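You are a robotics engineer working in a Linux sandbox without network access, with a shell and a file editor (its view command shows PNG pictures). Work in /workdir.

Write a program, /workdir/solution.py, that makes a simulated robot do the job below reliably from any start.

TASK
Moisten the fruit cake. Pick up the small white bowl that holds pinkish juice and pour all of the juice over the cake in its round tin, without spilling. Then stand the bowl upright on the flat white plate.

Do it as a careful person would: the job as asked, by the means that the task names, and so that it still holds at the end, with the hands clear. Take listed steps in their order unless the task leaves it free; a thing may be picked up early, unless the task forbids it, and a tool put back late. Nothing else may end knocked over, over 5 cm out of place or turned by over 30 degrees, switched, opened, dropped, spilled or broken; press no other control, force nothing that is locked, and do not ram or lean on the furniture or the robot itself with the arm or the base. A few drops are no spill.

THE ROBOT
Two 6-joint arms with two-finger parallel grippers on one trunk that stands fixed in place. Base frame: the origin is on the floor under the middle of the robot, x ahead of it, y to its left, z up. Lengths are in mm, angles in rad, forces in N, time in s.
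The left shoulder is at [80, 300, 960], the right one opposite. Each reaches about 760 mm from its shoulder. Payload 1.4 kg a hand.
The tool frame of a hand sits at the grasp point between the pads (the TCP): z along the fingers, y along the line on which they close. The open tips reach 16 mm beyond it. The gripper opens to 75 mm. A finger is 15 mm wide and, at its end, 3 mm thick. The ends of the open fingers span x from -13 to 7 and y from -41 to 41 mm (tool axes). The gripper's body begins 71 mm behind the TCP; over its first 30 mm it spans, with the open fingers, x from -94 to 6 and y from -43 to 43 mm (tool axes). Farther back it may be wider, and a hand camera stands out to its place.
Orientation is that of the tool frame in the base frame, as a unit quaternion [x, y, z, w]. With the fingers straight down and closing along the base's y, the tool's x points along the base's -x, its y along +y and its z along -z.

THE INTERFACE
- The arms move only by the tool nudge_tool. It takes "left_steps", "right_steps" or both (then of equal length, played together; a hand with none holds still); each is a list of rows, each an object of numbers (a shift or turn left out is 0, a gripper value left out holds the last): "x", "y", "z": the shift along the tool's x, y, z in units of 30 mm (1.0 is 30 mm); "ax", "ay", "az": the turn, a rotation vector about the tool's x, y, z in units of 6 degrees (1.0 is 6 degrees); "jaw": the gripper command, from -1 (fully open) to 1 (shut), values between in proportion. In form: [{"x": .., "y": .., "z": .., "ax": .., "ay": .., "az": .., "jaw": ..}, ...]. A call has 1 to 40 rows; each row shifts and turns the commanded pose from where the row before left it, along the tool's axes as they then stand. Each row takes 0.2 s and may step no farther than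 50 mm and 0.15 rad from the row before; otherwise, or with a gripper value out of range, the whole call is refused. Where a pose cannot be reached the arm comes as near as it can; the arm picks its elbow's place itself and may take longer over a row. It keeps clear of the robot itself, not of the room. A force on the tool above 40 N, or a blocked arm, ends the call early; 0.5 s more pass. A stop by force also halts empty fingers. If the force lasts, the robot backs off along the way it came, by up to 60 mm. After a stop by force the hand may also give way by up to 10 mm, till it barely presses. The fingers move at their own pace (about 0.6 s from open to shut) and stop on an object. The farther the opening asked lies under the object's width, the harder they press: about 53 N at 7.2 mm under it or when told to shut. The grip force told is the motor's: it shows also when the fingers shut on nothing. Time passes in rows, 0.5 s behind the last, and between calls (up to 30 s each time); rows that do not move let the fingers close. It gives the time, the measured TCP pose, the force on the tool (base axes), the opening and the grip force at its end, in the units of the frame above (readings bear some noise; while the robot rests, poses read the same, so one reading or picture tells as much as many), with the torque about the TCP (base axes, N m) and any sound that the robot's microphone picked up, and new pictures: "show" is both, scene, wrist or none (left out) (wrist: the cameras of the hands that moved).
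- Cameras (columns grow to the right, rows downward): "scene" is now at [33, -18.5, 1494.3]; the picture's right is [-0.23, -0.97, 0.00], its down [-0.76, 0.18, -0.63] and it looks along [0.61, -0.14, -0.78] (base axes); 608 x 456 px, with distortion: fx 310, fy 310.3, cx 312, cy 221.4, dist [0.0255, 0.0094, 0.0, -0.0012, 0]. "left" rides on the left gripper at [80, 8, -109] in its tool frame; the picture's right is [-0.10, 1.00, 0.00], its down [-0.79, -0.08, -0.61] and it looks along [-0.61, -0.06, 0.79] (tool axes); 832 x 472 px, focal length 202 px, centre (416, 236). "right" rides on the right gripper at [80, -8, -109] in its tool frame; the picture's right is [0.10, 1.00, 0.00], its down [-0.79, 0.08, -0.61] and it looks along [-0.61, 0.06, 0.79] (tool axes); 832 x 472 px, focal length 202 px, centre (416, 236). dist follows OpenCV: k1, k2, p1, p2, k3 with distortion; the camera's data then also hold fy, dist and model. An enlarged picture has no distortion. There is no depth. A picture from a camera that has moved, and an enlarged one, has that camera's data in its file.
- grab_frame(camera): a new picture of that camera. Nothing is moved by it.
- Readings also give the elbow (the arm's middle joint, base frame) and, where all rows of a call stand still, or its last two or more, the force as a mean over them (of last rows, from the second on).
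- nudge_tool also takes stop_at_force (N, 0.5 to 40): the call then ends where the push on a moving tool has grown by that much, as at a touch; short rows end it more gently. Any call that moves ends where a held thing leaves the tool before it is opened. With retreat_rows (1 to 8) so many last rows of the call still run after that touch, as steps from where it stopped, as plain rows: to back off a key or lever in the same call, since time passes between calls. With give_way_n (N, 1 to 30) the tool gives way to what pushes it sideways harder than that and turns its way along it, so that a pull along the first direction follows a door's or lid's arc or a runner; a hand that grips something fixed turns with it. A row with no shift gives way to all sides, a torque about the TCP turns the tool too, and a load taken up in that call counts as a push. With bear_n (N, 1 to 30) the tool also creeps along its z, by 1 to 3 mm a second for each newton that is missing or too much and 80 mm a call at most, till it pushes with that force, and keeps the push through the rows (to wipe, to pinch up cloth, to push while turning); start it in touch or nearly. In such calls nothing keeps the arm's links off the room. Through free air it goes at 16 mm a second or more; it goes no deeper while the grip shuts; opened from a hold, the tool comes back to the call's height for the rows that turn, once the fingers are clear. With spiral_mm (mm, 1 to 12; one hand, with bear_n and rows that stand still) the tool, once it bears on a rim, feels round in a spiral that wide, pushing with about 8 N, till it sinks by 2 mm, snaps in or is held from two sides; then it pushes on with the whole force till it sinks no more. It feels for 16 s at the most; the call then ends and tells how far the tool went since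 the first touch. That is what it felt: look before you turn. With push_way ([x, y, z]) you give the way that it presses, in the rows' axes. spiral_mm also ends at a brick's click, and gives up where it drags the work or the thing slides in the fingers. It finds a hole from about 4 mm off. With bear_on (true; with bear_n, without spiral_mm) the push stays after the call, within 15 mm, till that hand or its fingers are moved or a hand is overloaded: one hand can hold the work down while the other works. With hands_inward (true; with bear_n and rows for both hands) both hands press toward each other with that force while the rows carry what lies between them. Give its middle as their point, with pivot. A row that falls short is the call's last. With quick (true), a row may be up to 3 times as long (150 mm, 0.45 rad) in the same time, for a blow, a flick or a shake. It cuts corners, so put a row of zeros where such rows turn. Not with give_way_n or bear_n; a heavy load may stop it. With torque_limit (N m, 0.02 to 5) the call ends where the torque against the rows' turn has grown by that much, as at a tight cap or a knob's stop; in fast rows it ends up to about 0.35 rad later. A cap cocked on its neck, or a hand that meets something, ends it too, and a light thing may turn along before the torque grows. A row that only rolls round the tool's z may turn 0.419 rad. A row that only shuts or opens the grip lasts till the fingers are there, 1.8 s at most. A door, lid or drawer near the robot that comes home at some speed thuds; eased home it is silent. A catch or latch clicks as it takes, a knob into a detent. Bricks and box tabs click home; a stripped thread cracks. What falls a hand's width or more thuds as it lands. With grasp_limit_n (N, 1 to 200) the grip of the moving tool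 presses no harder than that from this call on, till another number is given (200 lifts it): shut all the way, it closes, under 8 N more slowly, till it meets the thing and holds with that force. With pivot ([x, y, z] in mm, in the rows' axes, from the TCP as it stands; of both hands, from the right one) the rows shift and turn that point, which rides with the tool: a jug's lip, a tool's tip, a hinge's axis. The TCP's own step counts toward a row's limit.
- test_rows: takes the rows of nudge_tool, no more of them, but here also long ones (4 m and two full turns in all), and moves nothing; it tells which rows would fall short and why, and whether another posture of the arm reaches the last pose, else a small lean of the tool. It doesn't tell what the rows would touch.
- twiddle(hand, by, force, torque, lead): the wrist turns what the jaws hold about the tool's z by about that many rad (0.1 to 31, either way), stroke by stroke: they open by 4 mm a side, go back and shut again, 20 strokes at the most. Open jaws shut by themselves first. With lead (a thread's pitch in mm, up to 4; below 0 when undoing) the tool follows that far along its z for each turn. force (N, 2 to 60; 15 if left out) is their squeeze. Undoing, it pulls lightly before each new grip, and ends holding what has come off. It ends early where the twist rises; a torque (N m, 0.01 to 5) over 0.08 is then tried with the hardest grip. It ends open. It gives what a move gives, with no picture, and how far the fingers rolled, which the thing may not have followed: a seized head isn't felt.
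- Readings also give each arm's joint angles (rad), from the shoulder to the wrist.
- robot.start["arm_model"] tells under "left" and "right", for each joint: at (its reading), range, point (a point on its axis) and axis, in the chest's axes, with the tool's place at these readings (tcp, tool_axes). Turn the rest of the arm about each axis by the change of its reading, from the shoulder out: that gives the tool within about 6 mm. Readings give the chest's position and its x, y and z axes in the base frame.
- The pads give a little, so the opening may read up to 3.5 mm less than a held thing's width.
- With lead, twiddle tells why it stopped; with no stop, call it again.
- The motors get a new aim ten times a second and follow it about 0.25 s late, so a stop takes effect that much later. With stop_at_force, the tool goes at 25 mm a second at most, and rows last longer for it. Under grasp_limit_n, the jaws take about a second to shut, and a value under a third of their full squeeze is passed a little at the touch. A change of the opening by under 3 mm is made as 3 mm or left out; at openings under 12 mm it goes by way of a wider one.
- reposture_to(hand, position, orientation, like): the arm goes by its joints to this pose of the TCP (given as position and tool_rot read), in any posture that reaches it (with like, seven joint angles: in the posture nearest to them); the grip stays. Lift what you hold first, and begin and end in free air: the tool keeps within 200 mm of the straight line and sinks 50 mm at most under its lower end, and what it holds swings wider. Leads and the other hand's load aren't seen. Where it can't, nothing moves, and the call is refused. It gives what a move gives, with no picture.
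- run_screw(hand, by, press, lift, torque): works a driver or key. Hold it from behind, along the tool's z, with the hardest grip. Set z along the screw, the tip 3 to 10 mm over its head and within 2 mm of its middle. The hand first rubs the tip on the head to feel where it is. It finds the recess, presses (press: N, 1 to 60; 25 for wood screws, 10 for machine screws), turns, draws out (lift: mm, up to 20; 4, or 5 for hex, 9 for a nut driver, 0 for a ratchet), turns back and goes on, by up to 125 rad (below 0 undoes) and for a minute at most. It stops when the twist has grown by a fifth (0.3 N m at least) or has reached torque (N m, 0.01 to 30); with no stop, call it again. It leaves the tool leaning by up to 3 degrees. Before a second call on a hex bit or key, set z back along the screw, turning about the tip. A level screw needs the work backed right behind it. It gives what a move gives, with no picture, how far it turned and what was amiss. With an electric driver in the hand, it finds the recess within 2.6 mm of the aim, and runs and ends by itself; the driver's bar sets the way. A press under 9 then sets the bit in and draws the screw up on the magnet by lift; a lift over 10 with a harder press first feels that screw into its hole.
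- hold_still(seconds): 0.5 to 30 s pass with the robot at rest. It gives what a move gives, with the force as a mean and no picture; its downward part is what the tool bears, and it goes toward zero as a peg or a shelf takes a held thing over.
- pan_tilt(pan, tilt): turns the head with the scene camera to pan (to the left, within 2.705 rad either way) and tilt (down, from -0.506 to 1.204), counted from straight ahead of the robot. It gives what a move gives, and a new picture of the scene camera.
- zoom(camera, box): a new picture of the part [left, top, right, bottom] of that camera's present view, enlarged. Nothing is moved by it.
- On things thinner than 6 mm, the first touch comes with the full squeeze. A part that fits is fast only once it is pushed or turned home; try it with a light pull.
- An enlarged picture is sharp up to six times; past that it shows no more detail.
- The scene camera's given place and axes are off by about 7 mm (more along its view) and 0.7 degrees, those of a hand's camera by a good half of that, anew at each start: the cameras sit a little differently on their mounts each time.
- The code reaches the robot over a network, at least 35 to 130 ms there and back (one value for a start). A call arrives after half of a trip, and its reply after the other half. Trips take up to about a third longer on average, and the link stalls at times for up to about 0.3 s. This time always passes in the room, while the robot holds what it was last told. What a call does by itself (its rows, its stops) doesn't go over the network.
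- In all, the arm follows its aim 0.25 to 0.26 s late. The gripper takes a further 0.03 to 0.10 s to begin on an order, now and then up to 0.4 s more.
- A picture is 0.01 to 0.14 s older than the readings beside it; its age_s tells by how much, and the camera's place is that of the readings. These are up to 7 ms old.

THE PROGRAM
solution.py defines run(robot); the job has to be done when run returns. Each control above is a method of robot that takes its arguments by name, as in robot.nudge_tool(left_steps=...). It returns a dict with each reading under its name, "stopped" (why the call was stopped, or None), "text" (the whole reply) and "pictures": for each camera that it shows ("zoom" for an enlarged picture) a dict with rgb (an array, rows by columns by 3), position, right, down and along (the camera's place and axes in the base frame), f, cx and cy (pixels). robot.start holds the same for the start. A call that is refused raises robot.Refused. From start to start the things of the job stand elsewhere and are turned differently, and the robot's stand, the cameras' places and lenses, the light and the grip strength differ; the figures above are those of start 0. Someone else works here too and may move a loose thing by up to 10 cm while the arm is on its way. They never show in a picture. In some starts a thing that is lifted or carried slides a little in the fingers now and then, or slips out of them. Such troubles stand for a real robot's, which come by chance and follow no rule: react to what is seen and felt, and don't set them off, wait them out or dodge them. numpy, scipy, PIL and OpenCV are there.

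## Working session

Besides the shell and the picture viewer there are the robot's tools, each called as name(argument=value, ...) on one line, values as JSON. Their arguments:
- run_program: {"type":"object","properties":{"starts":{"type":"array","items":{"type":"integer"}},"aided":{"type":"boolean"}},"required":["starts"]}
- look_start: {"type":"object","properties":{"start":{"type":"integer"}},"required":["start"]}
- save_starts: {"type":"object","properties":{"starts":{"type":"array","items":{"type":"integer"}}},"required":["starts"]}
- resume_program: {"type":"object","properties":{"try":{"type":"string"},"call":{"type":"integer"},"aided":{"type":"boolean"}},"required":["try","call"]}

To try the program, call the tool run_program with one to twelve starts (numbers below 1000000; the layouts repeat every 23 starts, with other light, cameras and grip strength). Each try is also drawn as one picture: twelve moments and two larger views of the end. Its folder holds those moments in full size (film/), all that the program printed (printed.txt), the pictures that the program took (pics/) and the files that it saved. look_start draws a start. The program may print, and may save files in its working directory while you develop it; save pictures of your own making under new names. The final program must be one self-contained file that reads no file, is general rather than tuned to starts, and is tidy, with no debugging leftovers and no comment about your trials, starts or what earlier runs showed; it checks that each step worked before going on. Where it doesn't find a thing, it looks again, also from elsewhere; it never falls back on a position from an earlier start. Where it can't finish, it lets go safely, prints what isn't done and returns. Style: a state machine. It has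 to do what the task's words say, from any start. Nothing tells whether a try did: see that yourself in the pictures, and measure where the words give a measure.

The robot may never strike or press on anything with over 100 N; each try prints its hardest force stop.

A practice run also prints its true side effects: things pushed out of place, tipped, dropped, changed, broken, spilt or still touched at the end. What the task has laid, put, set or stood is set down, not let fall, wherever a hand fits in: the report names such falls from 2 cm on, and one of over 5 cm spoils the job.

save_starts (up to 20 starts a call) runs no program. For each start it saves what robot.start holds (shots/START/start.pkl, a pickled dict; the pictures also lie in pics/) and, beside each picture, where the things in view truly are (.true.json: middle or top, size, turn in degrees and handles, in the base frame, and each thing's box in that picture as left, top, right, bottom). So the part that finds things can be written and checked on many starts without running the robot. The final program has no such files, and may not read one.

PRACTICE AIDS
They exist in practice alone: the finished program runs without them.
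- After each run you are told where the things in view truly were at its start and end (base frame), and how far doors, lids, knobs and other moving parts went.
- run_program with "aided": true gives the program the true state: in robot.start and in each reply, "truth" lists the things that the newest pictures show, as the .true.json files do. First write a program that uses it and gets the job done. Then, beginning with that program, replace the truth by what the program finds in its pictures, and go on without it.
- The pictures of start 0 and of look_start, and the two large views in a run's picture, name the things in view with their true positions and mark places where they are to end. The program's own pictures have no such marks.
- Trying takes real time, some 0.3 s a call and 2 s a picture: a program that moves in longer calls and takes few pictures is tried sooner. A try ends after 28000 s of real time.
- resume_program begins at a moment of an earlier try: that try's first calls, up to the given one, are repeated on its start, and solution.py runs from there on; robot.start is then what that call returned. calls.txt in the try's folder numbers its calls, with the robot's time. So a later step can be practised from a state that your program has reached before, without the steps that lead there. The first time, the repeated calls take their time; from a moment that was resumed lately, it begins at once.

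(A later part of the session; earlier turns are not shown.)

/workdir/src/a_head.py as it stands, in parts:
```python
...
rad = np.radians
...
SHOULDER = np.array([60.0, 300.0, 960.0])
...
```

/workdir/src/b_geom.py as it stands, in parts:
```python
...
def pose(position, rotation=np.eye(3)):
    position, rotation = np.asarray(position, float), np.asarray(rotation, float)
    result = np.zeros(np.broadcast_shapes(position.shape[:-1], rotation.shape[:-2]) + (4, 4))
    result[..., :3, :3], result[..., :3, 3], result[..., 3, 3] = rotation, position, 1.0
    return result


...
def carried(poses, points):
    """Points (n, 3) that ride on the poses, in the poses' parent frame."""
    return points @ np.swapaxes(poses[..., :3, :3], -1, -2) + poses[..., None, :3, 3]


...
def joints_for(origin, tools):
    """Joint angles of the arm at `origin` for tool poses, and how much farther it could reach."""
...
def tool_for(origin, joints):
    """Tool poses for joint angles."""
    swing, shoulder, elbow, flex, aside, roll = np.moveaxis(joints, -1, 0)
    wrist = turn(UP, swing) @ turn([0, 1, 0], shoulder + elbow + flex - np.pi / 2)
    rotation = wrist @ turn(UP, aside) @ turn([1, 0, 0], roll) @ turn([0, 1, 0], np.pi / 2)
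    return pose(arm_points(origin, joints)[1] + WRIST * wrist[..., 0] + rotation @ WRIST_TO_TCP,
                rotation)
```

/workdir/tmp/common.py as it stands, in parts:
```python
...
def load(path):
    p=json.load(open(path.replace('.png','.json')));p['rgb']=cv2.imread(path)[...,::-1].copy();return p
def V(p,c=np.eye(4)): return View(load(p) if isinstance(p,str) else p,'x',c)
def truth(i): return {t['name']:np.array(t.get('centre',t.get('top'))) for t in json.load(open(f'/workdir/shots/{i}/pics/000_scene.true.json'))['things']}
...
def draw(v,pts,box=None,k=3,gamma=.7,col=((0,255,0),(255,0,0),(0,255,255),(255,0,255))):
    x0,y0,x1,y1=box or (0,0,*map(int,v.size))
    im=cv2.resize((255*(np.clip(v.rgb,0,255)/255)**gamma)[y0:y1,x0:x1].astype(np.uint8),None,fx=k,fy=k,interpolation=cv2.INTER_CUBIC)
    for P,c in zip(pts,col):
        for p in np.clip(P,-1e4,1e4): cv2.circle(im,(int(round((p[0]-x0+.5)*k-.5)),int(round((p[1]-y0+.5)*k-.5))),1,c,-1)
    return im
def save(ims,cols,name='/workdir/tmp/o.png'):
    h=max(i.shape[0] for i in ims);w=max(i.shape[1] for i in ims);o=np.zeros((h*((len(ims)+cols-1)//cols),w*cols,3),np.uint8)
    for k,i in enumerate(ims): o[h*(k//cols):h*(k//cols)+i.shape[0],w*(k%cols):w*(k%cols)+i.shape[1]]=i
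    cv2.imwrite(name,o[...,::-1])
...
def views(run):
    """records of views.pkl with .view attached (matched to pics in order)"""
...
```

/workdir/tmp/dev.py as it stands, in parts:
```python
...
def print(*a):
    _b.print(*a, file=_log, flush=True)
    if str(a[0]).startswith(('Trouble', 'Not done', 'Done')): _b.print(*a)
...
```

```bash
cd /workdir && grep -n -B3 -A6 "blocked" runs/010_start14/log.txt | cut -c1-330 | head -70; grep -c blocked runs/0*/log.txt | grep -v ":0"
```

```text
35-== recover
36-== survey
37-    #17 l 10r t=41.0 at [ 662.    87.5 1038. ] cmderr [ 2.  -0.8 18.7] dq [ 0.  -1.  -0.9 -0.6 -0.2  0.3] bias [0. 0. 0. 0. 0. 0.] spare 0 w 56.0 F 2  
38:    #18 l 22r t=46.4 at [ 263.1  547.4 1150.9] cmderr [  0.9   0.2 -25. ] dq [-0.2  0.4  3.3 -0.7  0.3 -0.5] bias [0. 0. 0. 0. 0. 0.] spare 199 w 75.0 F 6 stopped in row 22 (left hand): the arm was blocked; the commanded pose is now the measured one 
39:       extra {'stops so far': 1, 'stopped in row 22 (left hand)': 'the arm was blocked; the commanded pose is now the measured one'}
40:Trouble in survey: stopped in row 22 (left hand): the arm was blocked; the commanded pose is now the measured one
41-== recover
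42-== survey
43-    #19 pan_tilt {'pan': 0.0, 'tilt': 0.85} t=47.5
44-      seek_ring: R118 [ 597.7 -238.2  958.7] off [  1.7  -2.2 -16.3] tilt [ 0.1 -0.6] sup 1.00 (0.2s)
45-      find_plate: [511.1 239.1 920. ] (0.6s)
46-    #20 zoom {'camera': 'scene', 'box': [252, 129, 344, 198]} t=None
--
77-== survey
78-    #29 l  8r t=73.6 at [ 648.    94.8 1036.8] cmderr [ 2.4 -0.6 18. ] dq [-0.  -2.3  1.9 -2.1  0.1  0.1] bias [0. 0. 0. 0. 0. 0.] spare 1 w 56.0 F 7  
79-       extra {'stops so far': 1}
80:    #30 l 22r t=79.0 at [ 239.5  555.6 1146.8] cmderr [ -7.3   2.1 -28.4] dq [ 3.3 -1.5  6.  -3.  -3.7 -2. ] bias [0. 0. 0. 0. 0. 0.] spare 209 w 75.0 F 6 stopped in row 22 (left hand): the arm was blocked; the commanded pose is now the measured one 
81:       extra {'stops so far': 2, 'stopped in row 22 (left hand)': 'the arm was blocked; the commanded pose is now the measured one'}
82:Trouble in survey: stopped in row 22 (left hand): the arm was blocked; the commanded pose is now the measured one
83-== recover
84-== survey
85-    #31 l  2r t=80.0 at [ 246.1  553.8 1178.4] cmderr [-0.9  1.1  3.5] dq [ 0.4 -0.2 -0.  -0.5 -0.3 -0.1] bias [0. 0. 0. 0. 0. 0.] spare 187 w 75.0 F 4  
86-       extra {'stops so far': 2}
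87-    #32 pan_tilt {'pan': 0.0, 'tilt': 0.85} t=81.1
88-      seek_ring: R118 [ 598.6 -217.2  958.5] off [ -9.4   6.8 -16.5] tilt [ 0.1 -0.6] sup 1.00 (0.2s)
--
118-== survey
119-    #42 l 11r t=106.6 at [ 658.9   86.3 1010.4] cmderr [ -1.    5.9 -10.8] dq [0.1 0.6 0.4 0.6 1.  1.5] bias [0. 0. 0. 0. 0. 0.] spare 1 w 56.0 F 9  
120-       extra {'stops so far': 2}
121:    #43 l 22r t=112.1 at [ 263.5  547.9 1171.3] cmderr [ 1.1  2.3 -4.3] dq [-0.1  0.   1.2 -1.4  0.4 -0. ] bias [0. 0. 0. 0. 0. 0.] spare 191 w 75.0 F 7 stopped in row 22 (left hand): the arm was blocked; the commanded pose is now the measured one 
122:       extra {'stops so far': 3, 'stopped in row 22 (left hand)': 'the arm was blocked; the commanded pose is now the measured one'}
123:Trouble in survey: stopped in row 22 (left hand): the arm was blocked; the commanded pose is now the measured one
124-== recover
125-== give_up
126-== recover
127-== survey
128-    #44 pan_tilt {'pan': 0.0, 'tilt': 0.85} t=113.1
129-      seek_ring: R118 [ 592.9 -243.6  958.5] off [ -3.1   4.4 -16.5] tilt [ 0.1 -0.6] sup 1.00 (0.2s)
runs/010_start14/log.txt:9
```

```bash
cd /workdir && cat > tmp/cal3.py <<'E'
exec(open('/workdir/tmp/common.py').read())
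D=pickle.load(open('/workdir/tmp/obs.pkl','rb'))
SD=rad([1,1,1,1.6,1.6,2.2])
def seen(side,x,p):
    origin=SHOULDER*[1,side,1];q=joints_for(origin,x['R'])[0]
    T=tool_for(origin+np.r_[p[6:8],0],q+p[:6])@pose(p[8:11])
    return carried(T,(x['mid']+x['mount'])[None])[0],T[:3,:3]@x['nor']
S={}
for run in D:
    vs,pics=views(run)
    sc=[v for v in vs if v['kind']=='ring' and v['camera']=='scene'][:2]
    tin=sc[0];b=sc[1]
    at=lambda v,h:v['pos']+(v['middle']-v['pos'])*(h-v['pos'][2])/(v['middle']-v['pos'])[2]
    import re
    log=open(f'runs/{run}/'+('log.txt' if os.path.exists(f'runs/{run}/log.txt') else 'printed.txt')).read()
    pl=np.array([float(x) for x in re.search(r'find_plate: \[(.*?)\]',log).group(1).split()])
    S[run]=dict(tin=at(tin,975),bowl=at(b,947.5),plate=pl)
    tr=truth(int(run.split('start')[1]))
    e=[(S[run][k]-tr[n])[:2] for k,n in(('bowl','small bowl'),('tin','cake tin'),('plate','side plate'))]
    print(run,e[0],e[1]-e[0],e[2]-e[0])
for MS,sxy,sz,sn,sh in ((.01,.5,.5,.3,10),(2,.5,.5,.3,10),(2,.5,.5,.5,10),(2,.5,.5,.3,20),(2,.5,.5,.3,5),(4,.5,.5,.3,10)):
  E=[]
  for run,obs in D.items():
    for side in (1,-1):
        o=[x for x in obs if x['side']==side and x['r']<110 and x['sup']>=0.97]
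        if not o or o[0]['r']>60 or o[0]['n']>12: continue
        x=o[0]
        def f(p):
            m,n=seen(side,x,p)
            return np.r_[p[:6]/SD,p[6:8]/sh,p[8:]/MS,(m-S[run]['bowl'])/[sxy,sxy,sz],n[:2]/rad(sn)]
        p=least_squares(f,np.zeros(11),x_scale=np.r_[SD,[4]*5]).x
        for y in o[1:]:
            if y['r']>60:
                m,n=seen(side,y,p);E.append(np.r_[m-S[run]['plate'],np.degrees(n[:2])]);break
  E=np.array(E);print(MS,sxy,sz,sn,sh,len(E),'mean',E.mean(0),'rms',np.sqrt((E**2).mean(0)),'max',abs(E).max(0))
E
python3 tmp/cal3.py
```

```text
009_start0 [ 0.4 -2.8] [1. 4.] [-1.5 -0.5]
009_start1 [11.9 -1.9] [-3.4 -1.3] [-4.9  1.4]
009_start2 [6.9 8.5] [-0.8  2.4] [1.5 0.1]
009_start3 [-8.4  6.1] [-1.3  4.2] [2.5 0.4]
009_start4 [ 3.4 -6.9] [0.8 0.3] [-2.2  0.8]
009_start5 [6.3 7. ] [-2.4  2.8] [-1.5  0.5]
010_start10 [-0.5  3.2] [-1.8 -1. ] [-2.8  3. ]
010_start11 [7.6 4.5] [ 1.5 -3. ] [-3.5  2.7]
010_start12 [-6.6  5.4] [-3.   0.6] [-0.9  2. ]
010_start13 [-0.3 -3. ] [ 1.4 -1.3] [-1.4  3.4]
010_start14 [-3.1  2. ] [-3.6  6.9] [5.6 1.8]
010_start15 [ 14.  -11.3] [-3.6  0.2] [-1.3  3.3]
010_start16 [-18.1  -0.8] [-2.8  3.7] [2.2 1.6]
010_start17 [-7.5 18.1] [-0.7  4.7] [ 0.5 -0.2]
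010_start6 [-4.2  3.3] [-3.1 -1.1] [0.9 2.8]
010_start7 [-17.4 -13.3] [0.3 0.3] [0.5 1.2]
010_start8 [ 7.4 10.3] [-4.6  0.4] [-2.7  2.8]
010_start9 [  4.1 -23.7] [-2.3  0.3] [-0.6  3.6]
0.01 0.5 0.5 0.3 10 10 mean [ 0.7  1.4  2.3  0.  -0.9] rms [3.3 3.2 2.3 0.3 0.9] max [5.5 5.6 3.  0.7 1.4]
2 0.5 0.5 0.3 10 10 mean [ 0.8  1.3  2.3  0.  -0.9] rms [3.2 3.3 2.4 0.3 0.9] max [5.4 5.7 3.  0.6 1.4]
2 0.5 0.5 0.5 10 10 mean [ 0.9  1.1  2.4  0.1 -0.8] rms [3.2 3.4 2.5 0.4 0.9] max [5.5 6.1 3.2 0.7 1.6]
2 0.5 0.5 0.3 20 10 mean [ 0.7  1.3  2.1  0.  -0.9] rms [2.7 2.9 2.1 0.3 0.9] max [4.  6.3 2.7 0.7 1.4]
2 0.5 0.5 0.3 5 10 mean [ 1.1  1.2  2.9  0.  -0.9] rms [3.7 4.  3.2 0.3 0.9] max [7.  7.5 5.7 0.6 1.5]
4 0.5 0.5 0.3 10 10 mean [ 0.9  1.2  2.5  0.  -0.9] rms [3.1 3.5 2.5 0.3 1. ] max [5.2 6.2 3.3 0.6 1.4]
```

```bash
cd /workdir && ls runs/010_start17/pics | head -40 | tr '\n' ' '; cat > tmp/v1.py <<'E'
exec(open('/workdir/tmp/common.py').read())
ps=sorted(glob.glob('runs/010_start17/pics/*.png'))
sc=[p for p in ps if 'scene' in p][2]; z=[p for p in ps if 'zoom' in p][3]
print(sc,z)
rs=[p for p in ps if 'right' in p]
print(rs)
save([draw(V(sc),[],k=1),draw(V(z),[],k=1),draw(V(rs[6]),[],k=1),draw(V(sorted(glob.glob('runs/011_start17/pics/*.png'))[-1]),[],k=1)],2)
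E
python3 tmp/v1.py
```

```text
000_left.json 000_left.png 000_right.json 000_right.png 000_scene.json 000_scene.png 004_left.json 004_left.png 008_right.json 008_right.png 009_scene.json 009_scene.png 010_zoom.json 010_zoom.png 013_right.json 013_right.png 016_right.json 016_right.png 021_right.json 021_right.png 026_right.json 026_right.png 033_scene.json 033_scene.png 034_zoom.json 034_zoom.png 035_zoom.json 035_zoom.png 036_zoom.json 036_zoom.png 037_zoom.json 037_zoom.png 038_scene.json 038_scene.png 039_zoom.json 039_zoom.png 040_zoom.json 040_zoom.png 041_zoom.json 041_zoom.png runs/010_start17/pics/033_scene.png runs/010_start17/pics/036_zoom.png
['runs/010_start17/pics/000_right.png', 'runs/010_start17/pics/008_right.png', 'runs/010_start17/pics/013_right.png', 'runs/010_start17/pics/016_right.png', 'runs/010_start17/pics/021_right.png', 'runs/010_start17/pics/026_right.png', 'runs/010_start17/pics/063_right.png', 'runs/010_start17/pics/101_right.png', 'runs/010_start17/pics/138_right.png', 'runs/010_start17/pics/173_right.png', 'runs/010_start17/pics/209_right.png', 'runs/010_start17/pics/244_right.png', 'runs/010_start17/pics/279_right.png', 'runs/010_start17/pics/313_right.png', 'runs/010_start17/pics/348_right.png']
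```

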